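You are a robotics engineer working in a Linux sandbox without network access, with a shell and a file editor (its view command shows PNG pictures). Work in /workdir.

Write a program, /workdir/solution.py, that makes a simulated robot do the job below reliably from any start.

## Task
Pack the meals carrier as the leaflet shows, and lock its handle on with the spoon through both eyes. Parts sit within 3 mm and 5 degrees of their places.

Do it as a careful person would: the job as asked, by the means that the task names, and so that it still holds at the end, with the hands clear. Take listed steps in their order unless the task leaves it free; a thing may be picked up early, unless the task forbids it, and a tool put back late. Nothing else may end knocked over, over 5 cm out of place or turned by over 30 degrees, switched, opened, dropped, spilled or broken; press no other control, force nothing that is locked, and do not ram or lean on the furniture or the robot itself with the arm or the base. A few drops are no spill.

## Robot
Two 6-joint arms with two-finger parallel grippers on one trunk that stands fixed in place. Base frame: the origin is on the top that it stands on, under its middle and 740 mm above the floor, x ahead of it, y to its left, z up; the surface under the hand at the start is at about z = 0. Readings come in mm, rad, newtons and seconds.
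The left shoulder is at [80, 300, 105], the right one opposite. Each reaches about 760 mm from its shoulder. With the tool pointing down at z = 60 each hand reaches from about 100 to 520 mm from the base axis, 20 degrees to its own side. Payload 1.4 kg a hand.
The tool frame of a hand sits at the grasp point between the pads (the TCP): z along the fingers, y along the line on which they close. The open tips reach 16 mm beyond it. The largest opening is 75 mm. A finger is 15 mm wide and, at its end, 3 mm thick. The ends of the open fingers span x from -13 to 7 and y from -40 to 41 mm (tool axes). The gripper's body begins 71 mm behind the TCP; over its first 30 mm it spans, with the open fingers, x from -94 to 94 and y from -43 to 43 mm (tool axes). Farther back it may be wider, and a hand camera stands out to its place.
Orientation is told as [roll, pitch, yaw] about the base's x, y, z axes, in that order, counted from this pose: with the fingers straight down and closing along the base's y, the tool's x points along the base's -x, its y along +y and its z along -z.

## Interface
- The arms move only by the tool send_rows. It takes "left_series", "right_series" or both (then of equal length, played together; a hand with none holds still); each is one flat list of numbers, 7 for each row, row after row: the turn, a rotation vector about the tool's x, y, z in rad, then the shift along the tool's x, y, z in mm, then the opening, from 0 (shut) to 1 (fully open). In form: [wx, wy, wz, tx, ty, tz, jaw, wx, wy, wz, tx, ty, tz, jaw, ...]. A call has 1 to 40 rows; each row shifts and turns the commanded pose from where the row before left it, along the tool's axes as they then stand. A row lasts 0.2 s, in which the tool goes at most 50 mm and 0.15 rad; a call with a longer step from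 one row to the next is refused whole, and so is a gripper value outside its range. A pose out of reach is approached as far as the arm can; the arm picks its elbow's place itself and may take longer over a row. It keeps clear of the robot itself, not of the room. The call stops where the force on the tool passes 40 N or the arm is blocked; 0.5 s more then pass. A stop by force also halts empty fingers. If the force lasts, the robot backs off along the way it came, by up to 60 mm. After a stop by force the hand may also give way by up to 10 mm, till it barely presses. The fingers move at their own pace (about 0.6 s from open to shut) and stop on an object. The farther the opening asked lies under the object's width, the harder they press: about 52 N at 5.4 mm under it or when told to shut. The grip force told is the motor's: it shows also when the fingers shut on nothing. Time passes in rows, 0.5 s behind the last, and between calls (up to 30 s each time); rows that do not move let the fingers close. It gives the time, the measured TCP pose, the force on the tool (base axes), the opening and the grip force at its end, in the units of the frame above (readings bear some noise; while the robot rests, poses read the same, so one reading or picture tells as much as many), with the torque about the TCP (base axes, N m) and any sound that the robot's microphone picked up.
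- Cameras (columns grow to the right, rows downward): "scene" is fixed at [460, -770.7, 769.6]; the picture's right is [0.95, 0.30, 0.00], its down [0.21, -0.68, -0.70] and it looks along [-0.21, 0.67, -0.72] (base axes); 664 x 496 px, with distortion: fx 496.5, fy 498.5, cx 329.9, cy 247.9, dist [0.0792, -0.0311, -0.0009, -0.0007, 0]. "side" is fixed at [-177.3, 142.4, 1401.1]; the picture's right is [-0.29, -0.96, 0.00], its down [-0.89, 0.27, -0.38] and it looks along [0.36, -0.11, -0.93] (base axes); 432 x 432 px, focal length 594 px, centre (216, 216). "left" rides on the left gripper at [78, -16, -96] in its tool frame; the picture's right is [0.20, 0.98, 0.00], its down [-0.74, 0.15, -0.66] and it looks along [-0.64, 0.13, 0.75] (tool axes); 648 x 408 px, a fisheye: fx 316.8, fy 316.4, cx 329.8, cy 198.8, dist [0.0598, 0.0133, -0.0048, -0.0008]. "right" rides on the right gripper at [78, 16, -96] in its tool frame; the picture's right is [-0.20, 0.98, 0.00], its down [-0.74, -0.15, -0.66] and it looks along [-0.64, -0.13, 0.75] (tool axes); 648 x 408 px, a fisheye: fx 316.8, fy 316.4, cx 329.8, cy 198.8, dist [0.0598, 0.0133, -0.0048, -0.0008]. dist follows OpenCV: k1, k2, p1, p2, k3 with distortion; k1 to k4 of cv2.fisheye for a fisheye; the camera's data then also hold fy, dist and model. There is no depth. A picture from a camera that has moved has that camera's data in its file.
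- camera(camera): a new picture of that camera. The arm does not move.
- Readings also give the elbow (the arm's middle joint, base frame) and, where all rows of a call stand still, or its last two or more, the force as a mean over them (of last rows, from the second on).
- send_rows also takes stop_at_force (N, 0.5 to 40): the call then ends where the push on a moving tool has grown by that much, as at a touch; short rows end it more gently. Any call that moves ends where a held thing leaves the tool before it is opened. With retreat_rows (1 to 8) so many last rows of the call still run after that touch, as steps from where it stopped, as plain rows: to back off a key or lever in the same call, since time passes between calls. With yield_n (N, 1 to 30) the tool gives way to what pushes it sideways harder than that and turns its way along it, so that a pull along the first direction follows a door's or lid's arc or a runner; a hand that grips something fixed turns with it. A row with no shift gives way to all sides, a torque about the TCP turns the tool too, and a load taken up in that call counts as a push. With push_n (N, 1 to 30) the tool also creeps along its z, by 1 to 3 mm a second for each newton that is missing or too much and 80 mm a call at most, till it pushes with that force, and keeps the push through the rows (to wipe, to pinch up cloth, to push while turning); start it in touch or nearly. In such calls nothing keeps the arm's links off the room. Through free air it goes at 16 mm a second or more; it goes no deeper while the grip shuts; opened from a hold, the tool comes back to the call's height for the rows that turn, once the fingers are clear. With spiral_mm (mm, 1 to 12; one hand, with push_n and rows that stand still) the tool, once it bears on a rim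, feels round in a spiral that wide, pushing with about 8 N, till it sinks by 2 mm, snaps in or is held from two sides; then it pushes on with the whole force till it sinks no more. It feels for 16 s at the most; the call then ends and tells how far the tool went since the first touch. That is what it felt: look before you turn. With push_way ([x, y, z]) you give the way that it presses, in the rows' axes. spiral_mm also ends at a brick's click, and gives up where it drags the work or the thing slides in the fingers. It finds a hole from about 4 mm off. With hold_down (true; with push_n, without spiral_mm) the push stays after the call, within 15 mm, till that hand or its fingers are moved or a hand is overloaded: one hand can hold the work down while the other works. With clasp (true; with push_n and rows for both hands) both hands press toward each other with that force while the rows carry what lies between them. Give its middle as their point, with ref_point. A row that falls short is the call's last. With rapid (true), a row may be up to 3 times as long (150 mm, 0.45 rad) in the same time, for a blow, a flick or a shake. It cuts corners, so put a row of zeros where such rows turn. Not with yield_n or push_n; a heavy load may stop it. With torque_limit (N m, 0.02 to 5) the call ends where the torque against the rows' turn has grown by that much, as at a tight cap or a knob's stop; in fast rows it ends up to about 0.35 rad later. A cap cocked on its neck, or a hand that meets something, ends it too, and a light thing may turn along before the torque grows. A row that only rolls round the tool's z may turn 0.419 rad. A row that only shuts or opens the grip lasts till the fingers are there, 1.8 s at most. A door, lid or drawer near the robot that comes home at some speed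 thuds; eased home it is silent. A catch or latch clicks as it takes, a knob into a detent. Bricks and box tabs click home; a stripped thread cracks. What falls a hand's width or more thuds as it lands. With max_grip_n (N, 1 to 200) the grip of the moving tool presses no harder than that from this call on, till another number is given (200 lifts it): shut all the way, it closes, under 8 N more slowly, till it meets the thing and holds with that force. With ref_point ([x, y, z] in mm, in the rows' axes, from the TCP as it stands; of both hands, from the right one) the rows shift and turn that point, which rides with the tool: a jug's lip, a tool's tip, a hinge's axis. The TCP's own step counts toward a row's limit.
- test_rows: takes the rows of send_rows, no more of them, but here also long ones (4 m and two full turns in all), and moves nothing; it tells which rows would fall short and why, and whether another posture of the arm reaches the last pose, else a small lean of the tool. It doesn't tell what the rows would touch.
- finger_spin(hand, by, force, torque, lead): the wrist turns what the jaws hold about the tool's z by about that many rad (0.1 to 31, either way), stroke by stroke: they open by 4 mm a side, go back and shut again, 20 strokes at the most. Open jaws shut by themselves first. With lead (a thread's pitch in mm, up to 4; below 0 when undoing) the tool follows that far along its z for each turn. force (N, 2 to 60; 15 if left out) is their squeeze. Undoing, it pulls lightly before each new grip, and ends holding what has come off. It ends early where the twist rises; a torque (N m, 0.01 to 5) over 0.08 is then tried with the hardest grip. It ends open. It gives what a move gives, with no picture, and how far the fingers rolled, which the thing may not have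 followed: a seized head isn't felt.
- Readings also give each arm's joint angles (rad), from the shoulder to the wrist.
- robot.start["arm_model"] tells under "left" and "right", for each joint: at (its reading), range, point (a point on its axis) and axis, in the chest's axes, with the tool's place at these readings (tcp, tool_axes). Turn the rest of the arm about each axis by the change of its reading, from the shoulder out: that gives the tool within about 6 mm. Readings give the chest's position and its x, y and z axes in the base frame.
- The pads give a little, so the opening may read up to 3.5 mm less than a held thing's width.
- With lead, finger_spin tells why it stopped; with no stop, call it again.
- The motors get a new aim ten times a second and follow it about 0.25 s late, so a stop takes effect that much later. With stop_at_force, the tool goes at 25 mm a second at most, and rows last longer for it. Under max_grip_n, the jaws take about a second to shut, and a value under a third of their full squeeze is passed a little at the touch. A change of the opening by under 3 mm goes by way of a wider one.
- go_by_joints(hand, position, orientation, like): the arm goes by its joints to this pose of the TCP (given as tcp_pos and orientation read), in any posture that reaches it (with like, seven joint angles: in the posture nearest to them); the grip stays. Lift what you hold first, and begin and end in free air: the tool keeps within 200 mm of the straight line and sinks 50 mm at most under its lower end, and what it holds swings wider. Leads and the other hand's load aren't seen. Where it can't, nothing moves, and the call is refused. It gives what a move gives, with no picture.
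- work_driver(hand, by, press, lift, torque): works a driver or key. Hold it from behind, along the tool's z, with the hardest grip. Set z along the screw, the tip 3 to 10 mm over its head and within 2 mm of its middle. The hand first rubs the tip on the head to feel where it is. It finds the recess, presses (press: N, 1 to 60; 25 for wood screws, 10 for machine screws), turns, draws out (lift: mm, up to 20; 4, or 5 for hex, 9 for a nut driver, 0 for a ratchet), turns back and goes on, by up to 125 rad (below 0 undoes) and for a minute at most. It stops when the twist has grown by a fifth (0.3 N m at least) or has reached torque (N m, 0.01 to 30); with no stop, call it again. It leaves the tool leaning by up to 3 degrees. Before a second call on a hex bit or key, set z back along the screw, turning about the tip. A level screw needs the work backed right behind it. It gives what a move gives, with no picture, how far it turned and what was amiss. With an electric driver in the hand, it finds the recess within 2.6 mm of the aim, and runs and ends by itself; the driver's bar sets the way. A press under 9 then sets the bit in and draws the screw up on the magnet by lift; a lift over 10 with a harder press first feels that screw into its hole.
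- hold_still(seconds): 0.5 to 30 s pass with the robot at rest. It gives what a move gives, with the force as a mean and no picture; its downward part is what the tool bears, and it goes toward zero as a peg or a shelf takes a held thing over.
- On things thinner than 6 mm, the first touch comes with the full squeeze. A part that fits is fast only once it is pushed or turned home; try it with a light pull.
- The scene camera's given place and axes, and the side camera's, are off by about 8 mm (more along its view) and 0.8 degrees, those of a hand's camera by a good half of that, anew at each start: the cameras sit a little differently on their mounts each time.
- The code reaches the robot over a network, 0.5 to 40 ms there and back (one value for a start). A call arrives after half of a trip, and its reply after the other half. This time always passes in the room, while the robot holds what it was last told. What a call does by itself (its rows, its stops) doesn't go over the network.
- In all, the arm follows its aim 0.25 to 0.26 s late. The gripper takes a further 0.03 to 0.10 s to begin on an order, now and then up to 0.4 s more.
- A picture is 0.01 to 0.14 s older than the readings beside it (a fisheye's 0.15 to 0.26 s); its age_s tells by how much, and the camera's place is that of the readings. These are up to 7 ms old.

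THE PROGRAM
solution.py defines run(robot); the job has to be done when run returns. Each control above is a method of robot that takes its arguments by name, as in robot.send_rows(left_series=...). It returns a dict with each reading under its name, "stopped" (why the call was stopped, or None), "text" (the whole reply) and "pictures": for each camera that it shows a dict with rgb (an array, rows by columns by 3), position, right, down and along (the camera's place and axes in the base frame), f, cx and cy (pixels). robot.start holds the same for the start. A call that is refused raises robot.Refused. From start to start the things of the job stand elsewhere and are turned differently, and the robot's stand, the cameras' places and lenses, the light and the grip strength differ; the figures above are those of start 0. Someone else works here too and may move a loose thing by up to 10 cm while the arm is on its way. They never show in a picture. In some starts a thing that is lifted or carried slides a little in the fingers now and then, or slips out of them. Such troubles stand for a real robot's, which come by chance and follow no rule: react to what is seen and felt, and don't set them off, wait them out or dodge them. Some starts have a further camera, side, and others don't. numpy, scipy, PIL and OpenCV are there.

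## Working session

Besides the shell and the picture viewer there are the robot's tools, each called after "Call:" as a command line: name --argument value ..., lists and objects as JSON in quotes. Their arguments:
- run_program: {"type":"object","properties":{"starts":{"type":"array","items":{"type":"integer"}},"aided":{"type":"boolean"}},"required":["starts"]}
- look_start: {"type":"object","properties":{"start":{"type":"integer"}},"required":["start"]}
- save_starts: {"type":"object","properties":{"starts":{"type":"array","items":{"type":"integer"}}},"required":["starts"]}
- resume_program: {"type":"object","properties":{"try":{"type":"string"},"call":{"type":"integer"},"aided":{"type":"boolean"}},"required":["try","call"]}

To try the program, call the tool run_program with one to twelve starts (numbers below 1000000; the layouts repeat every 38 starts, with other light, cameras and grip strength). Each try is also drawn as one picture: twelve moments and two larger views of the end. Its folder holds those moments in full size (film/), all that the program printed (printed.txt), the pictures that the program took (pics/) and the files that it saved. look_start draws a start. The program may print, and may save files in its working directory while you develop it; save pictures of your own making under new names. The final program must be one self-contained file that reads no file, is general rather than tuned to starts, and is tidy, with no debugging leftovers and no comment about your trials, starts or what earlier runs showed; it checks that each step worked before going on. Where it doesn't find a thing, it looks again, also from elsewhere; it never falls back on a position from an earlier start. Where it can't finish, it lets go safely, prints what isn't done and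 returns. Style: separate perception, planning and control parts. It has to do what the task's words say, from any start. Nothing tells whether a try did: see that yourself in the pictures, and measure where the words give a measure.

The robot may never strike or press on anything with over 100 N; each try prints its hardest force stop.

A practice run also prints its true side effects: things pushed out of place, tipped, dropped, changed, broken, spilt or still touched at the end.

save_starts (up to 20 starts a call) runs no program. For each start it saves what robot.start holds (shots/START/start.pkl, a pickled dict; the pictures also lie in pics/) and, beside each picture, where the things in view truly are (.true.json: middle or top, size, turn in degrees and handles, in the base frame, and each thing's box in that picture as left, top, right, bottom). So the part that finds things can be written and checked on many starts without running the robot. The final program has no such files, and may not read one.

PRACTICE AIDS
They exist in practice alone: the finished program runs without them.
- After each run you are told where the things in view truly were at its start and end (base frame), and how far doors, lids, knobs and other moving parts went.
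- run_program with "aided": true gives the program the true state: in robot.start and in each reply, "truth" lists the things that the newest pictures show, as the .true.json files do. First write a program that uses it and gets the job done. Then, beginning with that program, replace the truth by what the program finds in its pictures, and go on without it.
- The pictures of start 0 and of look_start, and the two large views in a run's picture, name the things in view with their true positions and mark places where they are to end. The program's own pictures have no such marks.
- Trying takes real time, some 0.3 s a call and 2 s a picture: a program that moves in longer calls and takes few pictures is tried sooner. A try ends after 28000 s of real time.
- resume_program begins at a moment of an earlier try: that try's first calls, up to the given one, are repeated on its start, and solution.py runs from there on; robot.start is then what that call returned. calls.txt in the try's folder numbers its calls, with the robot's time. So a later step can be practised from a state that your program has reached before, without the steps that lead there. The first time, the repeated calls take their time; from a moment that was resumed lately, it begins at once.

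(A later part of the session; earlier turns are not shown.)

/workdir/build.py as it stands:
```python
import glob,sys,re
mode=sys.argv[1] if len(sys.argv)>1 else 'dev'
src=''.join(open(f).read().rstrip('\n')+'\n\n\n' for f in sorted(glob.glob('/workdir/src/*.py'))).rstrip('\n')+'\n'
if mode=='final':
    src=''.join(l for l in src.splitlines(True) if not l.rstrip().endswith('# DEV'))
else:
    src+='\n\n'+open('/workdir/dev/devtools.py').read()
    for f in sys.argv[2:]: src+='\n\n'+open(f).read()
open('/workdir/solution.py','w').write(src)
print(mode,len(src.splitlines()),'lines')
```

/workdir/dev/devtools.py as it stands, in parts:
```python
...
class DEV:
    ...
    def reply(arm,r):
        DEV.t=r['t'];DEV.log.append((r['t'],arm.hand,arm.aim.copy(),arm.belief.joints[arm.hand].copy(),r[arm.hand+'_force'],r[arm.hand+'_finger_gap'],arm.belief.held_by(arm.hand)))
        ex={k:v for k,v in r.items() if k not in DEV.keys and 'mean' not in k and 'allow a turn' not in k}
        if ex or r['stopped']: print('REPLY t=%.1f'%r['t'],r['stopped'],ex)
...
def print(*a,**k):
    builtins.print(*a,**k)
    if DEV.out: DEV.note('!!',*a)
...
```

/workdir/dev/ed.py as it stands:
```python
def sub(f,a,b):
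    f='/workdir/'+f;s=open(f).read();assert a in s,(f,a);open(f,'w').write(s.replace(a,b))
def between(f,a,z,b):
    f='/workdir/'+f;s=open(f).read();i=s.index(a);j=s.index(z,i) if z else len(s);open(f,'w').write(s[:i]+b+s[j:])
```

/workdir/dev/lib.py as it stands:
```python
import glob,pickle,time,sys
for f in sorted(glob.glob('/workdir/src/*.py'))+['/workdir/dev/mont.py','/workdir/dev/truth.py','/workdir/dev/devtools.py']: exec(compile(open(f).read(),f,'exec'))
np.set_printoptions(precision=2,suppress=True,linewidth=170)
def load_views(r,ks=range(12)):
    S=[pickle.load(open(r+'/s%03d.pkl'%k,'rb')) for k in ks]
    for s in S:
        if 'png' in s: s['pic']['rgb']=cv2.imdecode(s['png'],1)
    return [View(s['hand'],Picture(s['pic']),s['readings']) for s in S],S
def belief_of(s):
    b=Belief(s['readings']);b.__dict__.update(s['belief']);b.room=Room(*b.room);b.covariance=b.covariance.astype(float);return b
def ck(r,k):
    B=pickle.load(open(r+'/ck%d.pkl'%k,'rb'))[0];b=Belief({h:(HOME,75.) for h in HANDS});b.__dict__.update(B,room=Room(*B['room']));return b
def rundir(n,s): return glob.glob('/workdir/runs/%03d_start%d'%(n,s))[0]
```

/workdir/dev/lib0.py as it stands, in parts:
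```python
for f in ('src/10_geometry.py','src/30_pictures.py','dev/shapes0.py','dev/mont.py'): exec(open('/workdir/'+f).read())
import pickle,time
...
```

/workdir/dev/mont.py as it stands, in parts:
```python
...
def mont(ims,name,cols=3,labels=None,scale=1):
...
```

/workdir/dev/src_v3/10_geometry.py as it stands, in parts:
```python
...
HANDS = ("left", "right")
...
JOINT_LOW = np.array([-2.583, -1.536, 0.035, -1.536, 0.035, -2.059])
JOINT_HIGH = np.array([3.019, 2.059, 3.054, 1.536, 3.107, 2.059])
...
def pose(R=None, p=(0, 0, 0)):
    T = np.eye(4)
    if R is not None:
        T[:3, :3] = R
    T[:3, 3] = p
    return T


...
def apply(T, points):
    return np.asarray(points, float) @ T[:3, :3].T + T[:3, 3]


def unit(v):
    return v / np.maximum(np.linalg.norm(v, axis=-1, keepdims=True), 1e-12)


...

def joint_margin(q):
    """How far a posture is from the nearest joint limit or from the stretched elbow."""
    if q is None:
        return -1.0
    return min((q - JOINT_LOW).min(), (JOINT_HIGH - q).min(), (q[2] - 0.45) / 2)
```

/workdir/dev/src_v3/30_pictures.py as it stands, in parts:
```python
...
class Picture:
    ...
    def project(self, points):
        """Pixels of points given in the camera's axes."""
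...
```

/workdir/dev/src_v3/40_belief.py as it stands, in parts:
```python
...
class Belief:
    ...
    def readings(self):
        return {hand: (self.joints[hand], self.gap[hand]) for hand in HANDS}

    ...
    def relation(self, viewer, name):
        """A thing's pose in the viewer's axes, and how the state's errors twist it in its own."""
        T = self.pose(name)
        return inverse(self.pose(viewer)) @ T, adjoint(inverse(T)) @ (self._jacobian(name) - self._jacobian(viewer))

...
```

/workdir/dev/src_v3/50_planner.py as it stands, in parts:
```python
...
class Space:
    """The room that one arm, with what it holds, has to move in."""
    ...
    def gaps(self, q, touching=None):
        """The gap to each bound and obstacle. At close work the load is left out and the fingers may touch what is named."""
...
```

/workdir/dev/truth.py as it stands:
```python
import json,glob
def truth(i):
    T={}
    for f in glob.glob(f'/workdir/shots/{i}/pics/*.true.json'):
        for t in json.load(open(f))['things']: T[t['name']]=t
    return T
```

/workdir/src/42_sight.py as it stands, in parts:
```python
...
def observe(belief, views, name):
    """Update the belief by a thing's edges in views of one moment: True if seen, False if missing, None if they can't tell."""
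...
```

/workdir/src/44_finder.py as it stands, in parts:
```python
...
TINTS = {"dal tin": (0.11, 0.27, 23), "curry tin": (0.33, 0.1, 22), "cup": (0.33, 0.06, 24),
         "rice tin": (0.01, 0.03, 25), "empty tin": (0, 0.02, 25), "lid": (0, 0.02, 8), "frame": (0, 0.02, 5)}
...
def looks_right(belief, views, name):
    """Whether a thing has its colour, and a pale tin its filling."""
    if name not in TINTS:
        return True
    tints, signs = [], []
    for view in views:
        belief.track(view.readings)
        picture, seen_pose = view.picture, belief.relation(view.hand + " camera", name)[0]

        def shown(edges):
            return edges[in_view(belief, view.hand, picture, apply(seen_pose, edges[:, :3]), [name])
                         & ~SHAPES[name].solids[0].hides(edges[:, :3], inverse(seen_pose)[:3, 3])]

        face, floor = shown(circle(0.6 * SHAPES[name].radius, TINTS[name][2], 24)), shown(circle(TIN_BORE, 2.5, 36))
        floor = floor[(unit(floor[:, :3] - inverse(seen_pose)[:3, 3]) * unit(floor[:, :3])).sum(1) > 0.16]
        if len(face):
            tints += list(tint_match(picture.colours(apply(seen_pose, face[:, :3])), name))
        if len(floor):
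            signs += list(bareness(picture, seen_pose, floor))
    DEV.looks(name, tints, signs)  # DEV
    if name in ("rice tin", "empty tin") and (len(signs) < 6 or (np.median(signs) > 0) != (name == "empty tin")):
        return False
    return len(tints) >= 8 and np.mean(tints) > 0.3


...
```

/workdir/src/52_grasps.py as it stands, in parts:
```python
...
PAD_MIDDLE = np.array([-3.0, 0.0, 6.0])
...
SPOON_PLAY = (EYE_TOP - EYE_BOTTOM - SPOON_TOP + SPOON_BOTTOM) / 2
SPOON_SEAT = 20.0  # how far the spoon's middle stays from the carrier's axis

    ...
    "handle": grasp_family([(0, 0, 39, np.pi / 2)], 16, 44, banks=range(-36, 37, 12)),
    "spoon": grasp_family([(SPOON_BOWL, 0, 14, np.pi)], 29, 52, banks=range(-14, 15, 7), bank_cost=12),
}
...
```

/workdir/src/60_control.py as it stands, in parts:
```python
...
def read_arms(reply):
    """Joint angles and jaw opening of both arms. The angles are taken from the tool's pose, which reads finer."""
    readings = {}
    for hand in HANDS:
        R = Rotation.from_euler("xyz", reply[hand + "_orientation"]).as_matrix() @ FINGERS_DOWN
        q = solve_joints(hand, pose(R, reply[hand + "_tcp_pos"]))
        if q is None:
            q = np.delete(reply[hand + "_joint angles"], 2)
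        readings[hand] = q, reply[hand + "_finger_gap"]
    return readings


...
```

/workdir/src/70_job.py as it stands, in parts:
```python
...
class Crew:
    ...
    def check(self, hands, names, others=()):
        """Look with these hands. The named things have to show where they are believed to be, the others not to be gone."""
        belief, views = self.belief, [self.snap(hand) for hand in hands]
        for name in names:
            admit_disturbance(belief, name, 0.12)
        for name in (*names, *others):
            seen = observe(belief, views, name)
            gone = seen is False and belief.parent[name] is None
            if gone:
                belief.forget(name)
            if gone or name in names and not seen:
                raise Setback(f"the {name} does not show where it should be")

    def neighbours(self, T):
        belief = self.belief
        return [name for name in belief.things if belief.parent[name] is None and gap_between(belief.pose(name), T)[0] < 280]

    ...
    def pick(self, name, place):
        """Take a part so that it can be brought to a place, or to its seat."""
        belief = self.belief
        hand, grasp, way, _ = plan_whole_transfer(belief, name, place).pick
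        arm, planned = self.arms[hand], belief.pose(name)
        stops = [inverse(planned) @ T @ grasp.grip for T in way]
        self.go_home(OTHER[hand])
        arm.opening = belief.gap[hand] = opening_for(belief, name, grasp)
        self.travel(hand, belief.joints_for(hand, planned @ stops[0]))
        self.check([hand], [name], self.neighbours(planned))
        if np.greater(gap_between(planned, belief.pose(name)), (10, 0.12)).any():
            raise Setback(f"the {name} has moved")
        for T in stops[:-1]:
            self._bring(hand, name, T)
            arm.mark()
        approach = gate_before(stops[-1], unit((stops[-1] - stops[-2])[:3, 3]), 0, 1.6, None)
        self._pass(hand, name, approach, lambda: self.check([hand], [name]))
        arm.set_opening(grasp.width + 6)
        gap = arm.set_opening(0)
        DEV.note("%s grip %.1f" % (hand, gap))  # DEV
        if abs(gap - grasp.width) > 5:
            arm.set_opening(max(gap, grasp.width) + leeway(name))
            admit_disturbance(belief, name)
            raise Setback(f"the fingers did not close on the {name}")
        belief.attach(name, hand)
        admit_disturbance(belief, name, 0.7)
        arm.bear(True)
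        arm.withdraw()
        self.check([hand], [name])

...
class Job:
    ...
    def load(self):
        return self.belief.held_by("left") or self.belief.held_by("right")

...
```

Call:
run_program --starts '[38,44,39,42,45,47,53,59]' --aided true

```text
start 38: the program ran to its end; ended at 268 s after 175 calls; force stops 0; side effects: none; picture: runs/018_start38/film.png
truly, at the start (base frame, mm): carrier frame middle [371.0, -35.0, 110.0], turned 102.0 degrees; boiled rice tin middle [214.0, 61.0, 24.0], turned -127.0 degrees; dal tin middle [121.0, -113.0, 24.0], turned -22.0 degrees; chicken curry tin middle [224.0, 294.0, 24.0], turned -15.0 degrees; empty tin middle [338.0, -280.0, 24.0], turned -126.0 degrees; pickle cup middle [319.0, -446.0, 14.0], turned 176.0 degrees; carrier lid middle [549.0, 278.0, 12.0], turned 17.0 degrees; carrier handle middle [403.0, 197.0, 30.0], turned 65.0 degrees; locking spoon middle [459.0, -272.0, 24.0], turned -86.0 degrees; spoon rest middle [459.0, -270.0, 12.0], turned -86.0 degrees; leaflet middle [630.0, -40.0, 133.0], turned -90.0 degrees
truly, at the end (base frame, mm): carrier frame middle [371.0, -35.0, 110.0], turned 102.0 degrees; boiled rice tin middle [214.0, 61.0, 24.0], turned -127.0 degrees; dal tin middle [121.0, -113.0, 24.0], turned -22.0 degrees; chicken curry tin middle [224.0, 294.0, 24.0], turned -15.0 degrees; empty tin middle [338.0, -280.0, 24.0], turned -126.0 degrees; pickle cup middle [319.0, -446.0, 14.0], turned 176.0 degrees; carrier lid middle [549.0, 278.0, 12.0], turned 17.0 degrees; carrier handle middle [403.0, 197.0, 30.0], turned 65.0 degrees; locking spoon middle [458.0, -271.0, 24.0], turned -89.0 degrees; spoon rest middle [459.0, -270.0, 12.0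], turned -86.0 degrees; leaflet middle [630.0, -40.0, 133.0], turned -90.0 degrees
leaf 14
8:27.4/27.4/12#16 16:27.4/27.4/15#19 200:26.7/26.7/52#23 30:27.2/27.2/31#26 8:27.4/27.4/11#29 16:27.4/27.4/13#33 200:26.6/26.6/52#36 30:27.2/27.2/31#40 8:27.4/27.4/11#43 16:27.4/27.4/12#46 200:26.5/26.5/52#49 30:27.2/27.2/30#53
END t=268 real 695 cpu 154 pics 55 calls 175

start 44: the program ran to its end; ended at 129 s after 33 calls; force stops 0; side effects: none; picture: runs/018_start44/film.png
truly, at the start (base frame, mm): carrier frame middle [281.0, 85.0, 110.0], turned -106.0 degrees; boiled rice tin middle [250.0, 287.0, 24.0], turned 31.0 degrees; dal tin middle [309.0, -114.0, 24.0], turned -84.0 degrees; chicken curry tin middle [313.0, 464.0, 24.0], turned -58.0 degrees; empty tin middle [164.0, -129.0, 24.0], turned -86.0 degrees; pickle cup middle [558.0, -233.0, 14.0], turned 118.0 degrees; carrier lid middle [530.0, 460.0, 12.0], turned 93.0 degrees; carrier handle middle [443.0, 48.0, 30.0], turned -90.0 degrees; locking spoon middle [443.0, -221.0, 24.0], turned -86.0 degrees; spoon rest middle [443.0, -219.0, 12.0], turned -86.0 degrees; leaflet middle [649.0, 143.0, 133.0], turned -95.0 degrees; dough roll middle [170.0, -640.0, 37.0], turned -90.0 degrees; steel saucer middle [170.0, -640.0, 6.0], turned -90.0 degrees
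truly, at the end (base frame, mm): carrier frame middle [281.0, 85.0, 110.0], turned -106.0 degrees; boiled rice tin middle [250.0, 287.0, 24.0], turned 31.0 degrees; dal tin middle [309.0, -114.0, 24.0], turned -84.0 degrees; chicken curry tin middle [313.0, 464.0, 24.0], turned -58.0 degrees; empty tin middle [164.0, -129.0, 24.0], turned -86.0 degrees; pickle cup middle [558.0, -233.0, 14.0], turned 118.0 degrees; carrier lid middle [530.0, 460.0, 12.0], turned 93.0 degrees; carrier handle middle [443.0, 48.0, 30.0], turned -90.0 degrees; locking spoon middle [443.0, -221.0, 24.0], turned -86.0 degrees; leaflet middle [649.0, 143.0, 133.0], turned -95.0 degrees; spoon rest middle [443.0, -219.0, 12.0], turned -86.0 degrees
leaf 14
EXC [('run', 2266), ('_run', 2281)] IndexError('list index out of range')
END t=129 real 516 cpu 147 pics 14 calls 33

start 39: the program ran to its end; ended at 276 s after 159 calls; force stops 0; side effects: none; picture: runs/018_start39/film.png
truly, at the start (base frame, mm): carrier frame middle [180.0, 26.0, 110.0], turned 91.0 degrees; boiled rice tin middle [215.0, 178.0, 24.0], turned 148.0 degrees; dal tin middle [283.0, -133.0, 24.0], turned 118.0 degrees; chicken curry tin middle [337.0, 398.0, 24.0], turned 114.0 degrees; empty tin middle [293.0, -356.0, 24.0], turned 169.0 degrees; pickle cup middle [352.0, 61.0, 14.0], turned 14.0 degrees; carrier lid middle [532.0, 424.0, 12.0], turned -85.0 degrees; carrier handle middle [396.0, 232.0, 30.0], turned -94.0 degrees; locking spoon middle [453.0, -152.0, 24.0], turned -99.0 degrees; spoon rest middle [454.0, -150.0, 12.0], turned -99.0 degrees; leaflet middle [631.0, 61.0, 133.0], turned -87.0 degrees; dough roll middle [170.0, -640.0, 37.0], turned -90.0 degrees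; steel saucer middle [170.0, -640.0, 6.0], turned -90.0 degrees
truly, at the end (base frame, mm): carrier frame middle [180.0, 26.0, 110.0], turned 91.0 degrees; boiled rice tin middle [215.0, 178.0, 24.0], turned 148.0 degrees; dal tin middle [283.0, -133.0, 24.0], turned 118.0 degrees; chicken curry tin middle [337.0, 398.0, 24.0], turned 114.0 degrees; empty tin middle [293.0, -356.0, 24.0], turned 169.0 degrees; pickle cup middle [352.0, 61.0, 14.0], turned 14.0 degrees; carrier lid middle [532.0, 424.0, 12.0], turned -85.0 degrees; carrier handle middle [396.0, 232.0, 30.0], turned -94.0 degrees; locking spoon middle [454.0, -151.0, 24.0], turned -98.0 degrees; spoon rest middle [454.0, -150.0, 12.0], turned -99.0 degrees; leaflet middle [631.0, 61.0, 133.0], turned -87.0 degrees
leaf 14
8:28.0/28.0/10#16 16:27.8/27.8/14#19 200:27.0/27.0/52#22 30:27.5/27.5/31#25 8:27.8/27.8/11#28 16:27.8/27.8/14#31 200:27.0/27.0/52#34 30:27.5/27.5/31#37 8:28.0/28.0/11#40 16:27.8/27.8/15#43 200:27.0/27.0/52#46 30:27.5/27.5/31#49
END t=276 real 702 cpu 156 pics 51 calls 159

start 42: the program ran to its end; ended at 86 s after 25 calls; force stops 0; side effects: none; picture: runs/018_start42/film.png
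truly, at the start (base frame, mm): carrier frame middle [209.0, 116.0, 110.0], turned 106.0 degrees; boiled rice tin middle [345.0, 310.0, 24.0], turned 58.0 degrees; dal tin middle [180.0, -63.0, 24.0], turned -83.0 degrees; chicken curry tin middle [258.0, 516.0, 24.0], turned 35.0 degrees; empty tin middle [250.0, -232.0, 24.0], turned -94.0 degrees; pickle cup middle [381.0, -313.0, 14.0], turned -89.0 degrees; carrier lid middle [560.0, 346.0, 12.0], turned 125.0 degrees; carrier handle middle [425.0, 115.0, 30.0], turned 135.0 degrees; locking spoon middle [436.0, -107.0, 24.0], turned -127.0 degrees; spoon rest middle [437.0, -105.0, 12.0], turned -127.0 degrees; leaflet middle [642.0, 5.0, 133.0], turned -88.0 degrees
truly, at the end (base frame, mm): carrier frame middle [209.0, 116.0, 110.0], turned 106.0 degrees; boiled rice tin middle [345.0, 310.0, 24.0], turned 58.0 degrees; dal tin middle [180.0, -63.0, 24.0], turned -83.0 degrees; chicken curry tin middle [258.0, 516.0, 24.0], turned 35.0 degrees; empty tin middle [250.0, -232.0, 24.0], turned -94.0 degrees; pickle cup middle [381.0, -313.0, 14.0], turned -89.0 degrees; carrier lid middle [560.0, 346.0, 12.0], turned 125.0 degrees; carrier handle middle [425.0, 115.0, 30.0], turned 135.0 degrees; locking spoon middle [436.0, -107.0, 24.0], turned -127.0 degrees
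EXC [('run', 2266), ('_run', 2272), ('search', 1934), ('scan', 1922), ('travel', 1877), ('path', 1241)] Setback('no free path for the left arm')
END t=86 real 130 cpu 26 pics 10 calls 25

start 45: the program ran to its end; ended at 280 s after 163 calls; force stops 0; side effects: none; picture: runs/018_start45/film.png
truly, at the start (base frame, mm): carrier frame middle [172.0, -141.0, 110.0], turned 85.0 degrees; boiled rice tin middle [161.0, 18.0, 24.0], turned -161.0 degrees; dal tin middle [307.0, -302.0, 24.0], turned 16.0 degrees; chicken curry tin middle [176.0, 197.0, 24.0], turned -22.0 degrees; empty tin middle [251.0, -529.0, 24.0], turned 93.0 degrees; pickle cup middle [505.0, -379.0, 14.0], turned 63.0 degrees; carrier lid middle [366.0, 224.0, 12.0], turned 111.0 degrees; carrier handle middle [428.0, -43.0, 30.0], turned 153.0 degrees; locking spoon middle [423.0, -408.0, 24.0], turned -101.0 degrees; spoon rest middle [423.0, -406.0, 12.0], turned -101.0 degrees; leaflet middle [652.0, -89.0, 133.0], turned -92.0 degrees
truly, at the end (base frame, mm): carrier frame middle [172.0, -141.0, 110.0], turned 85.0 degrees; boiled rice tin middle [161.0, 18.0, 24.0], turned -161.0 degrees; dal tin middle [307.0, -302.0, 24.0], turned 16.0 degrees; chicken curry tin middle [176.0, 197.0, 24.0], turned -22.0 degrees; empty tin middle [251.0, -529.0, 24.0], turned 93.0 degrees; pickle cup middle [505.0, -379.0, 14.0], turned 63.0 degrees; carrier lid middle [366.0, 224.0, 12.0], turned 111.0 degrees; carrier handle middle [428.0, -43.0, 30.0], turned 153.0 degrees; locking spoon middle [423.0, -406.0, 24.0], turned -105.0 degrees; spoon rest middle [423.0, -406.0, 12.0], turned -101.0 degrees; dough roll middle [170.0, -840.0, 37.0], turned -90.0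 degrees; steel saucer middle [170.0, -840.0, 6.0], turned -90.0 degrees
leaf 14
8:27.9/27.9/7#17 16:27.3/27.3/14#20 200:26.5/26.5/57#23 30:27.0/27.0/26#26 8:27.4/27.4/12#29 16:27.3/27.3/13#32 200:26.5/26.5/57#35 30:27.2/27.2/26#38 8:27.4/27.4/8#41 16:27.4/27.4/15#44 200:26.5/26.5/56#47 30:27.2/27.2/26#50
END t=280 real 688 cpu 155 pics 52 calls 163

start 47: the program ran to its end; ended at 91 s after 26 calls; force stops 0; side effects: none; picture: runs/018_start47/film.png
truly, at the start (base frame, mm): carrier frame middle [284.0, 179.0, 110.0], turned -2.0 degrees; boiled rice tin middle [203.0, 340.0, 24.0], turned -107.0 degrees; dal tin middle [205.0, 20.0, 24.0], turned -166.0 degrees; chicken curry tin middle [242.0, 501.0, 24.0], turned -169.0 degrees; empty tin middle [173.0, -139.0, 24.0], turned 115.0 degrees; pickle cup middle [395.0, 34.0, 14.0], turned 179.0 degrees; carrier lid middle [433.0, 579.0, 12.0], turned 61.0 degrees; carrier handle middle [379.0, 364.0, 30.0], turned -79.0 degrees; locking spoon middle [418.0, -119.0, 24.0], turned -112.0 degrees; spoon rest middle [419.0, -117.0, 12.0], turned -112.0 degrees; leaflet middle [611.0, 150.0, 133.0], turned -94.0 degrees; dough roll middle [170.0, -540.0, 37.0], turned -90.0 degrees; steel saucer middle [170.0, -540.0, 6.0], turned -90.0 degrees
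truly, at the end (base frame, mm): carrier frame middle [284.0, 179.0, 110.0], turned -2.0 degrees; boiled rice tin middle [203.0, 340.0, 24.0], turned -107.0 degrees; dal tin middle [205.0, 20.0, 24.0], turned -166.0 degrees; chicken curry tin middle [242.0, 501.0, 24.0], turned -169.0 degrees; empty tin middle [173.0, -139.0, 24.0], turned 115.0 degrees; pickle cup middle [395.0, 34.0, 14.0], turned 179.0 degrees; carrier lid middle [433.0, 579.0, 12.0], turned 61.0 degrees; carrier handle middle [379.0, 364.0, 30.0], turned -79.0 degrees; locking spoon middle [418.0, -119.0, 24.0], turned -112.0 degrees
EXC [('run', 2266), ('_run', 2272), ('search', 1934), ('scan', 1922), ('travel', 1877), ('path', 1241)] Setback('no free path for the right arm')
END t=91 real 148 cpu 32 pics 11 calls 26

start 53: the program ran to its end; ended at 287 s after 172 calls; force stops 0; side effects: none; picture: runs/018_start53/film.png
truly, at the start (base frame, mm): carrier frame middle [189.0, 194.0, 110.0], turned -179.0 degrees; boiled rice tin middle [258.0, 351.0, 24.0], turned 84.0 degrees; dal tin middle [304.0, 13.0, 24.0], turned -74.0 degrees; chicken curry tin middle [177.0, 601.0, 24.0], turned 13.0 degrees; empty tin middle [173.0, -140.0, 24.0], turned 164.0 degrees; pickle cup middle [415.0, 167.0, 14.0], turned 82.0 degrees; carrier lid middle [529.0, 478.0, 12.0], turned -151.0 degrees; carrier handle middle [386.0, 345.0, 30.0], turned -84.0 degrees; locking spoon middle [444.0, -65.0, 24.0], turned -84.0 degrees; spoon rest middle [443.0, -63.0, 12.0], turned -84.0 degrees; leaflet middle [649.0, 156.0, 133.0], turned -99.0 degrees; dough roll middle [170.0, -540.0, 37.0], turned -90.0 degrees; steel saucer middle [170.0, -540.0, 6.0], turned -90.0 degrees
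truly, at the end (base frame, mm): carrier frame middle [189.0, 194.0, 110.0], turned -179.0 degrees; boiled rice tin middle [258.0, 351.0, 24.0], turned 84.0 degrees; dal tin middle [304.0, 13.0, 24.0], turned -74.0 degrees; chicken curry tin middle [177.0, 601.0, 24.0], turned 13.0 degrees; empty tin middle [173.0, -140.0, 24.0], turned 164.0 degrees; pickle cup middle [415.0, 167.0, 14.0], turned 82.0 degrees; carrier lid middle [529.0, 478.0, 12.0], turned -151.0 degrees; carrier handle middle [386.0, 345.0, 30.0], turned -84.0 degrees; locking spoon middle [444.0, -64.0, 24.0], turned -84.0 degrees; spoon rest middle [443.0, -63.0, 12.0], turned -84.0 degrees; leaflet middle [649.0, 156.0, 133.0], turned -99.0 degrees
leaf 14
8:27.8/27.8/7#16 16:27.6/27.6/10#20 200:26.6/26.6/60#24 30:27.4/27.4/28#27 8:27.6/27.6/12#30 16:27.4/27.4/16#33 200:26.6/26.6/60#37 30:27.1/27.1/28#40 8:27.6/27.6/13#43 16:27.4/27.4/16#46 200:26.6/26.6/60#49 30:27.1/27.1/29#52
END t=287 real 715 cpu 157 pics 54 calls 172

start 59: the program ran to its end; ended at 110 s after 30 calls; force stops 0; side effects: none; picture: runs/018_start59/film.png
truly, at the start (base frame, mm): carrier frame middle [195.0, 69.0, 110.0], turned 146.0 degrees; boiled rice tin middle [384.0, 227.0, 24.0], turned -103.0 degrees; dal tin middle [210.0, -96.0, 24.0], turned -67.0 degrees; chicken curry tin middle [224.0, 415.0, 24.0], turned -107.0 degrees; empty tin middle [297.0, -363.0, 24.0], turned -164.0 degrees; pickle cup middle [354.0, -23.0, 14.0], turned 113.0 degrees; carrier lid middle [589.0, 360.0, 12.0], turned -127.0 degrees; carrier handle middle [394.0, 94.0, 30.0], turned -178.0 degrees; locking spoon middle [455.0, -176.0, 24.0], turned -107.0 degrees; spoon rest middle [456.0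, -174.0, 12.0], turned -107.0 degrees; leaflet middle [650.0, 7.0, 133.0], turned -95.0 degrees; dough roll middle [170.0, -640.0, 37.0], turned -90.0 degrees; steel saucer middle [170.0, -640.0, 6.0], turned -90.0 degrees
truly, at the end (base frame, mm): carrier frame middle [195.0, 69.0, 110.0], turned 146.0 degrees; boiled rice tin middle [384.0, 227.0, 24.0], turned -103.0 degrees; dal tin middle [210.0, -96.0, 24.0], turned -67.0 degrees; chicken curry tin middle [224.0, 415.0, 24.0], turned -107.0 degrees; empty tin middle [297.0, -363.0, 24.0], turned -164.0 degrees; pickle cup middle [354.0, -23.0, 14.0], turned 113.0 degrees; carrier lid middle [589.0, 360.0, 12.0], turned -127.0 degrees; carrier handle middle [394.0, 94.0, 30.0], turned -178.0 degrees; locking spoon middle [455.0, -176.0, 24.0], turned -107.0 degrees
the left arm refused a move: row 2 steps farther than a row can; nothing moved
REPLY t=109.9 None {'left hand out of reach, approached as far as the arm can': 'row 4 (row 4: joint 4 at its end (1 is at the shoulder); short by 9.0 mm and 0.07 rad)'}
EXC [('run', 2266), ('_run', 2284), ('go_home', 1882), ('travel', 1877), ('follow', 1814), ('follow', 1812), ('_send', 1778), ('_take', 1764)] Setback('the left arm stopped: left hand out of reach, approached as far as the arm can')
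END t=110 real 484 cpu 149 pics 12 calls 30
```

```bash
cd /workdir && export OMP_NUM_THREADS=1 OPENBLAS_NUM_THREADS=1 && cat > dev/t.py <<'E'
exec(open('/workdir/dev/lib.py').read())
for r,ks in ((rundir(15,38),(148,150,153)),(rundir(18,38),(22,23)),(rundir(18,39),(21,)),(rundir(18,45),(22,))):
    for s in load_views(r,ks)[1]:
        b=belief_of(s);T=b.relation('spoon',s['hand'])[0];print(r[-12:],apply(T,PAD_MIDDLE),'y',T[:3,1],'z',T[:3,2])
for st,k in ((42,9),(47,10),(59,11)):
    s=load_views(rundir(18,st),[k])[1][0];b=belief_of(s)
    for h in HANDS: print(st,h,b.joints[h],Space(b,h).gaps(b.joints[h]),b.pose(h)[:3,3])
log=pickle.load(open(rundir(18,59)+'/log.pkl','rb'))[0]
for l in log[-5:]: print(l[0],l[1],l[2],l[3])
E
python dev/t.py; tail -4 runs/018_start59/calls.txt | cut -c1-400
```

```text
/015_start38 [82.79 -0.28 26.78] y [ 0.   -0.97 -0.25] z [-0.34  0.23 -0.91]
/015_start38 [83.11 -0.11 27.5 ] y [ 0.   -0.97 -0.24] z [-0.35  0.23 -0.91]
/015_start38 [84.07  0.73 28.45] y [-0.   -0.97 -0.25] z [-0.34  0.24 -0.91]
/018_start38 [82.27 -1.05 26.65] y [ 0.   -0.99 -0.12] z [-0.21  0.12 -0.97]
/018_start38 [82.79 -1.69 24.89] y [-0.   -0.99 -0.12] z [-0.2   0.12 -0.97]
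/018_start39 [82.78  0.55 26.25] y [-0. -1. -0.] z [-0.34  0.   -0.94]
/018_start45 [83.71 -0.91 23.98] y [-0.   -0.99 -0.12] z [-0.07  0.12 -0.99]
42 left [ 2.2  -0.19  1.46  3.24  1.24 -1.19] [147.64 534.41  49.47 402.59  20.   288.3  -76.09] [ 80.61 353.37 460.49]
42 right [0.27 0.29 0.74 1.39 0.47 1.75] [135.08 107.63 450.39  84.16  20.   288.3   69.85] [355.05 -43.37 456.01]
47 left [ 0.07 -0.66  1.44  1.27  1.85  1.36] [121.7  589.99  54.49 255.79  20.   348.15 109.4 ] [260.1  290.42 406.01]
47 right [ 2.9  -0.24  1.58  3.24  1.02 -1.36] [145.75  30.42 639.66 399.98  20.   348.15 -62.76] [ 102.54 -362.08  451.83]
59 left [ 1.99 -0.63  1.85  2.97  2.35 -2.43] [ 58.32 592.73 -42.42 308.58  20.   296.3  -40.03] [208.8  297.74 341.77]
59 right [ 3.01 -0.4   1.48  3.23  1.5  -1.8 ] [124.85  60.92 586.23 341.35  20.   296.3  -65.76] [ 176.41 -285.19  409.9 ]
57.0 left [0.44 0.46 0.71 1.35 0.54 1.95] [0.44 0.44 0.73 1.32 0.54 1.96]
63.2 right [ 0.38 -0.15  1.35  1.42  0.55  1.02] [ 0.37 -0.15  1.35  1.43  0.55  1.01]
70.8 left [-1.09 -1.03  1.82  1.27  0.85  0.75] [ 1.99 -0.63  1.86  2.97  2.35 -2.43]
78.2 right [-0.15 -0.87  1.41  1.43  1.64  1.34] [ 3.01 -0.4   1.48  3.23  1.5  -1.8 ]
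109.9 left [ 1.02 -0.41  1.55  1.53  1.98 -1.33] [ 2.03 -0.63  1.85  2.73  2.31 -2.31]
26 70.8 s camera
27 78.2 s send_rows
28 78.3 s camera
29 109.9 s send_rows
```

```bash
cd /workdir && export OMP_NUM_THREADS=1 OPENBLAS_NUM_THREADS=1 && python - <<'E'
exec(open('/workdir/dev/ed.py').read())
between('src/10_geometry.py','def joint_margin',None,'''def joint_margin(q):
    """How far a posture is from a joint's limit, from the stretched elbow and from having the wrist over the shoulder."""
    if q is None:
        return -1.0
    upper, fore, hand = np.cumsum(q[1:4])
    wrist_out = 20 + 264 * np.sin(upper) + 245 * np.sin(fore) - 60 * np.cos(fore) + 74 * np.sin(hand)
    return min((q - JOINT_LOW).min(), (JOINT_HIGH - q).min(), (q[2] - 0.45) / 2, (wrist_out - 40) / 300)
''')
sub('src/60_control.py','''        if q is None:
            q = np.delete(reply[hand + "_joint angles"], 2)
        readings[hand] = q, reply''','''        told = np.delete(reply[hand + "_joint angles"], 2)
        readings[hand] = told if q is None or np.abs(q - told).max() > 0.05 else q, reply''')
sub('src/52_grasps.py','banks=range(-14, 15, 7), bank_cost=12','banks=(-7, 0, 7), bank_cost=30')
E
cat dev/sites.py; cat > dev/t.py <<'E'
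exec(open('/workdir/dev/lib.py').read())
ims=[]
for st in (38,39,44,45,53):
  V,S=load_views(rundir(18,st),(12,13))
  for v,s in zip(V,S):
    b=belief_of(s);DEV.quiet=True;observe(b,[v],'leaflet');T=b.relation(v.hand+' camera','leaflet')[0]
    u,w=np.meshgrid(np.arange(40,215,.25),np.arange(100,0,-.25));e=unit(np.array([0,150,261.]))
    P=np.array([0,-96,5])+u[...,None]*np.array([1,0,0])+w[...,None]*e
    ims.append(cv2.remap(v.picture.rgb,v.picture.project(apply(T,P)).astype(np.float32),None,cv2.INTER_CUBIC))
pickle.dump(ims,open('/workdir/dev/leafims.pkl','wb'));mont(ims,'a.png',3,labels=range(10),scale=.8)
E
python dev/t.py
```

```text
from lib import *
for i in eval(sys.argv[1]):
    T=truth(i)
    if 'leaflet' not in T: T['leaflet']=dict(centre=[657,281,133],yaw=-95)
    b=true_belief(T);DEV.sites=[];t=time.time();m=plan_layout(b)
    print(i,min(DEV.sites)[1],len(DEV.sites),'%.0fs'%(time.time()-t),flush=True);pickle.dump((b.__dict__,m),open('/tmp/layout%d.pkl'%i,'wb'))
```

View /workdir/dev/a.png

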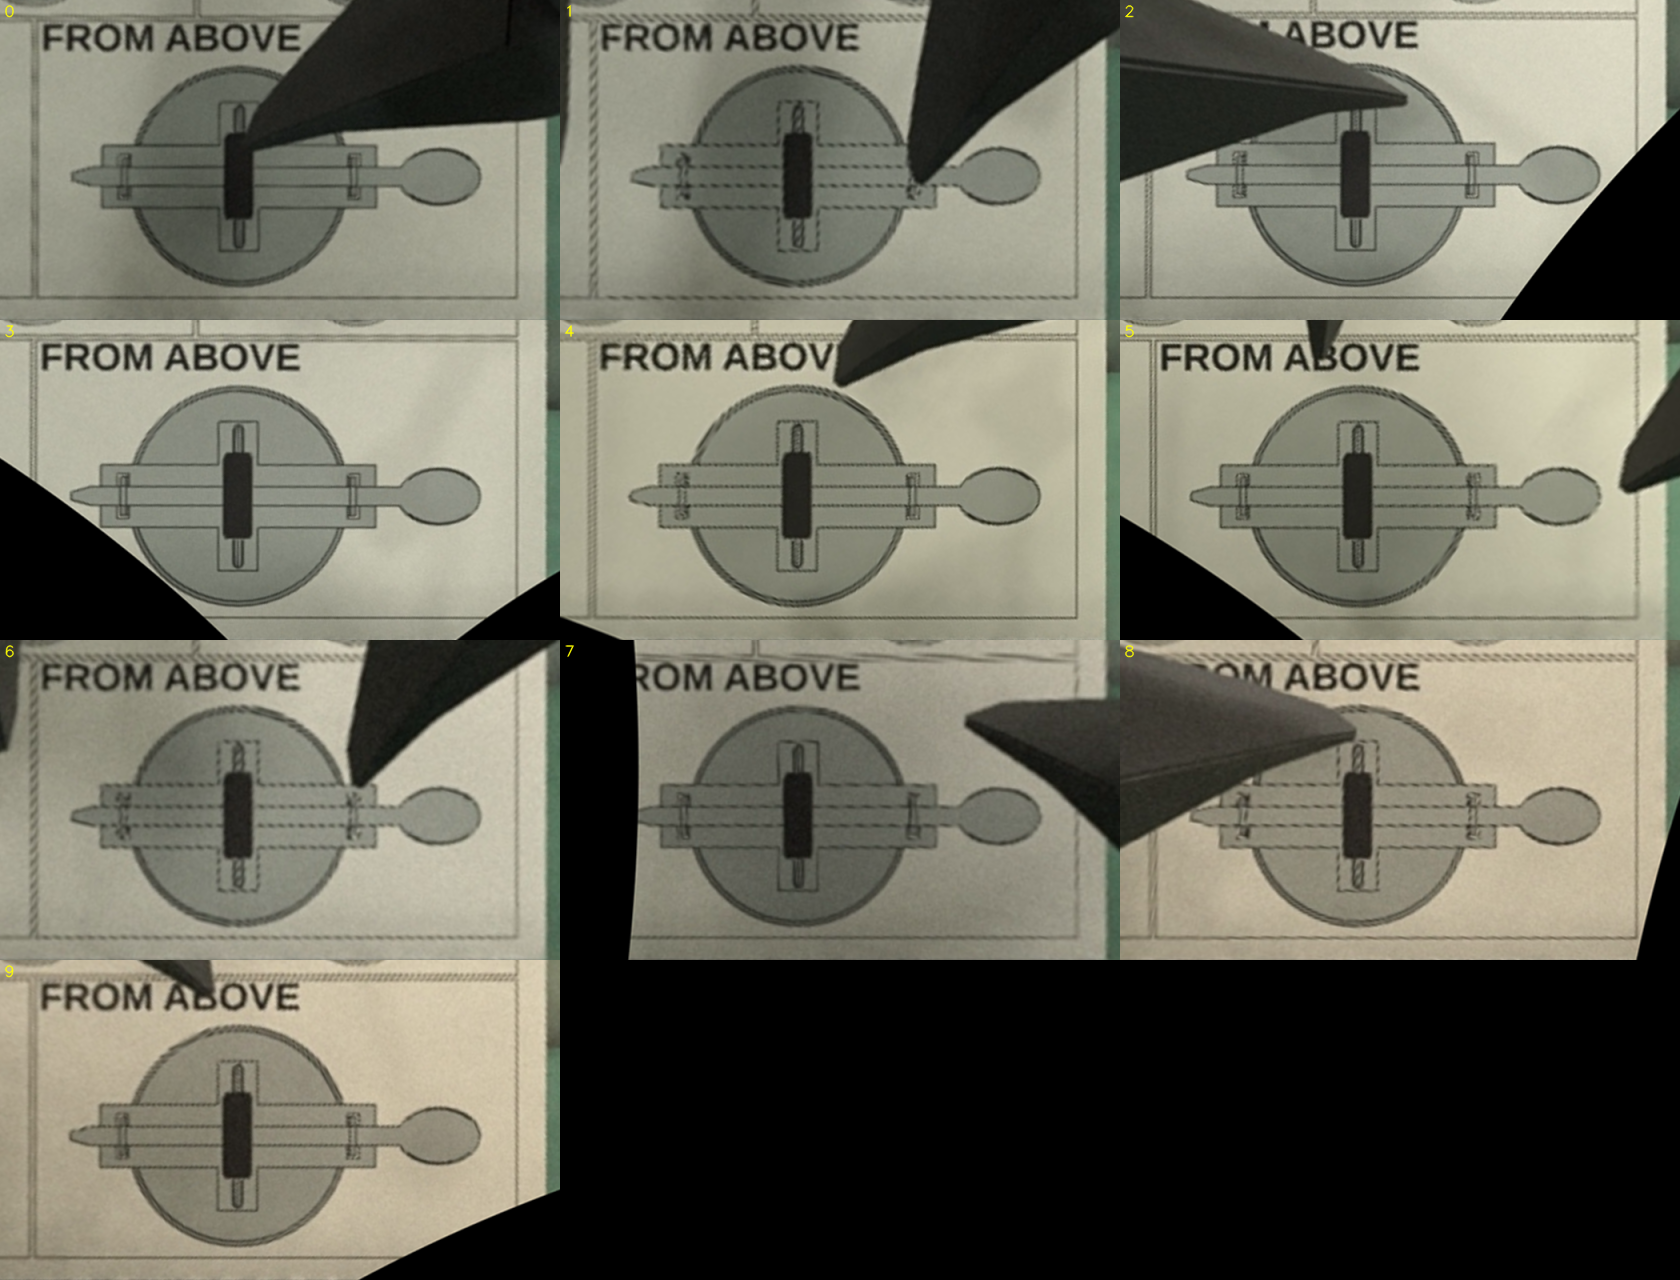

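```bash
cd /workdir/dev && export OMP_NUM_THREADS=1 OPENBLAS_NUM_THREADS=1 && (python sites.py "range(0,38,2)" > /tmp/s0.txt 2>&1 &) ; (python sites.py "range(1,38,2)" > /tmp/s1.txt 2>&1 &) ; sleep 1; echo started
```

```text
started
```

```bash
cd /workdir && cat > dev/t.py <<'E'
import pickle,numpy as np
ims=pickle.load(open('/workdir/dev/leafims.pkl','rb'))
def m(im,y0,y1,x):
    x=int(x/.8);p=im[y0:y1,x-8:x+9].astype(float).mean((0,2));p=p-np.linspace(p[0],p[-1],len(p));w=np.maximum(0,-p-.5*(-p).max());return x-8+(w*np.arange(17)).sum()/w.sum()
for k in (3,4,5,8,9):
    im=ims[k];a,b,c,d=m(im,217,223,70),m(im,188,202,101),m(im,188,202,376),m(im,217,223,481)
    s=(c-b)/140;print(round((d-a)/s,1),round(((a+d)/2-(b+c)/2)/s,2))
E
python dev/t.py; sed -i 's/^SPOON_SEAT = 20.0/SPOON_SEAT = 19.0/' src/52_grasps.py
```

```text
208.2 19.01
208.3 19.11
208.1 19.0
208.3 19.11
208.7 19.06
```

```bash
cd /workdir && export OMP_NUM_THREADS=1 OPENBLAS_NUM_THREADS=1 && python - <<'E'
exec(open('/workdir/dev/ed.py').read())
J='src/70_job.py'
sub(J,'''        self.check([hand], [name], self.neighbours(planned))
''','''        names, others = ([], ["frame", name]) if belief.parent[name] else ([name], [])
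        self.check([hand], names, others + self.neighbours(planned))
''')
sub(J,'lambda: self.check([hand], [name]))','lambda: self.check([hand], names, others))')
sub(J,'for name in (*names, *others):','for name in dict.fromkeys([*names, *others]):')
F='src/44_finder.py'
sub(F,'''    if name not in TINTS:
        return True''','''    if name not in TINTS or name in belief.parent.values():
        return True''')
E
sleep 240; cat /tmp/s0.txt /tmp/s1.txt | sort -n | cut -c1-170
```

```text
0 tot 7.0 frame(380,0,63) [0.5 1.2 0.8 1.1 0.1 3.  0.6 0.6 2.2] 4 22s
1 tot 6.7 cup(315,165,14) frame(390,40,37) [0.  1.1 1.2 0.8 0.9 0.4 3.  0.5 0.4 0.6] 4 19s
2 tot 5.8 frame(230,110,73) [0.6 2.1 0.9 1.1 0.8 3.  0.8 1.6 0.7] 4 18s
3 tot 7.5 frame(400,-70,39) [0.2 0.9 0.6 1.1 0.1 3.4 1.3 1.1 1.9] 4 16s
4 tot 5.5 frame(240,100,71) [1.2 2.1 0.8 1.1 0.8 3.  0.6 0.7 0.5] 3 13s
5 tot 7.1 frame(320,30,43) [3.6 1.  0.9 1.1 0.2 3.  0.5 0.4 1.3] 4 17s
6 tot 5.9  [1.5 0.5 1.1 0.1 3.2 0.6 1.4 1.4] 3 15s
7 tot 10.5 frame(300,80,63) [4.3 1.2 0.8 0.9 0.4 3.3 0.6 1.4 2.6] 7 33s
8 tot 9.0 frame(280,210,86) [0.1 1.6 3.1 1.8 2.  3.1 0.7 0.6 2.1] 6 43s
9 tot 5.3 frame(285,185,27) frame(350,170,64) [1.9 1.8 1.4 1.3 0.4 3.1 0.5 0.4 0.4] 3 14s
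10 tot 10.1 frame(300,120,65) [1.1 1.  1.1 2.4 0.8 3.  0.6 0.5 3.4] 7 21s
11 tot 9.4 cup(345,236,-19) frame(310,100,78) [0.  0.1 1.2 0.9 0.9 0.2 3.3 0.6 1.3 2.4] 6 24s
12 tot 12.8 frame(440,-40,40) [0.3 1.3 0.8 0.9 0.4 3.8 1.8 1.2 4.6] 9 47s
13 tot 9.5 frame(420,-20,43) [0.3 1.2 0.8 1.2 0.4 4.1 0.9 1.3 2.4] 6 28s
14 tot 7.8 frame(270,50,64) [0.4 1.4 0.6 1.3 0.2 3.2 0.6 0.3 2.3] 5 22s
15 tot 6.5 frame(195,185,-149) frame(270,180,72) [2.3 1.5 1.6 2.1 1.3 3.3 0.5 0.5 0.7] 4 23s
16 tot 6.4 frame(370,210,50) [0.1 2.2 1.2 0.9 0.2 3.7 0.6 0.4 0.9] 3 13s
17 tot 4.4  [2.3 1.2 1.8 0.4 3.1 1.3 0.5 0.5] 2 9s
18 tot 7.2 frame(290,40,61) [0.1 1.2 0.5 0.9 0.1 3.  0.6 0.3 1.8] 5 27s
19 tot 6.3 frame(250,160,87) [1.1 1.7 1.3 1.  0.4 4.1 1.  0.6 0.7] 3 22s
20 tot 7.2 frame(180,100,79) [2.4 1.1 1.  0.5 0.5 3.  0.8 0.5 1.4] 4 18s
21 tot 6.1 frame(195,71,176) frame(230,140,60) [1.5 1.4 0.9 2.  0.4 3.1 0.7 0.9 0.6] 3 15s
23 tot 12.5 frame(440,80,36) [0.2 1.8 1.  1.1 1.8 3.5 0.8 2.3 4.3] 9 36s
```

```bash
sleep 200; cat /tmp/s0.txt /tmp/s1.txt | sort -n | tail -16 | cut -c1-170; cd /workdir; python build.py dev; python -c "import solution"
```

```text
22 tot 9.9 frame(285,78,-13) frame(350,90,59) [2.8 1.4 0.9 1.1 1.  4.  0.5 0.4 3.2] 6 21s
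23 tot 12.5 frame(440,80,36) [0.2 1.8 1.  1.1 1.8 3.5 0.8 2.3 4.3] 9 36s
24 tot 10.8 frame(320,30,57) [4.4 1.  0.5 1.  0.2 3.  0.5 0.6 3.2] 7 29s
25 tot 7.6 frame(400,-10,46) [0.2 1.  0.9 1.1 0.2 5.  0.9 0.8 0.7] 5 35s
26 tot 6.8 frame(360,10,37) [0.1 1.  0.8 1.6 0.1 3.2 0.5 0.9 1. ] 4 23s
27 tot 5.0 frame(300,70,62) [0.1 1.1 0.7 1.  0.1 3.  0.6 0.5 0.8] 2 11s
28 tot 9.1 rice (465,186,-72) frame(270,150,70) [0.  0.1 2.  1.6 1.9 1.2 3.5 0.6 2.1 1.4] 6 40s
29 tot 8.9 frame(260,90,68) [0.1 1.1 0.6 1.2 0.6 4.6 0.6 0.9 1.8] 6 40s
30 tot 8.7 frame(400,120,56) [0.4 1.4 2.  1.1 2.2 4.4 0.5 0.5 2.1] 5 23s
31 tot 13.0 frame(310,50,74) [6.1 1.2 0.9 0.9 0.1 3.1 0.8 0.6 4.2] 9 47s
32 tot 6.7 frame(330,30,42) [1.3 1.8 0.8 1.1 0.1 3.9 0.5 0.8 1. ] 4 14s
33 tot 7.8 frame(180,120,79) [2.2 1.1 1.  0.7 0.8 3.  1.2 1.  1.4] 5 29s
34 tot 11.2 frame(180,110,79) [1.1 1.8 0.9 0.6 0.2 3.  1.1 0.6 4.3] 7 42s
35 tot 8.8 handl(180,424,43) frame(350,90,59) [1.  0.1 1.3 0.9 1.  0.8 3.1 0.5 3.2 1.3] 5 19s
36 tot 7.3 frame(390,-40,43) [0.3 1.1 0.6 1.2 0.2 3.  0.9 1.4 2. ] 4 17s
37 tot 4.9 frame(310,90,63) [0.1 1.6 0.8 1.  0.4 3.2 0.5 0.4 0.6] 2 11s
dev 2270 lines
```

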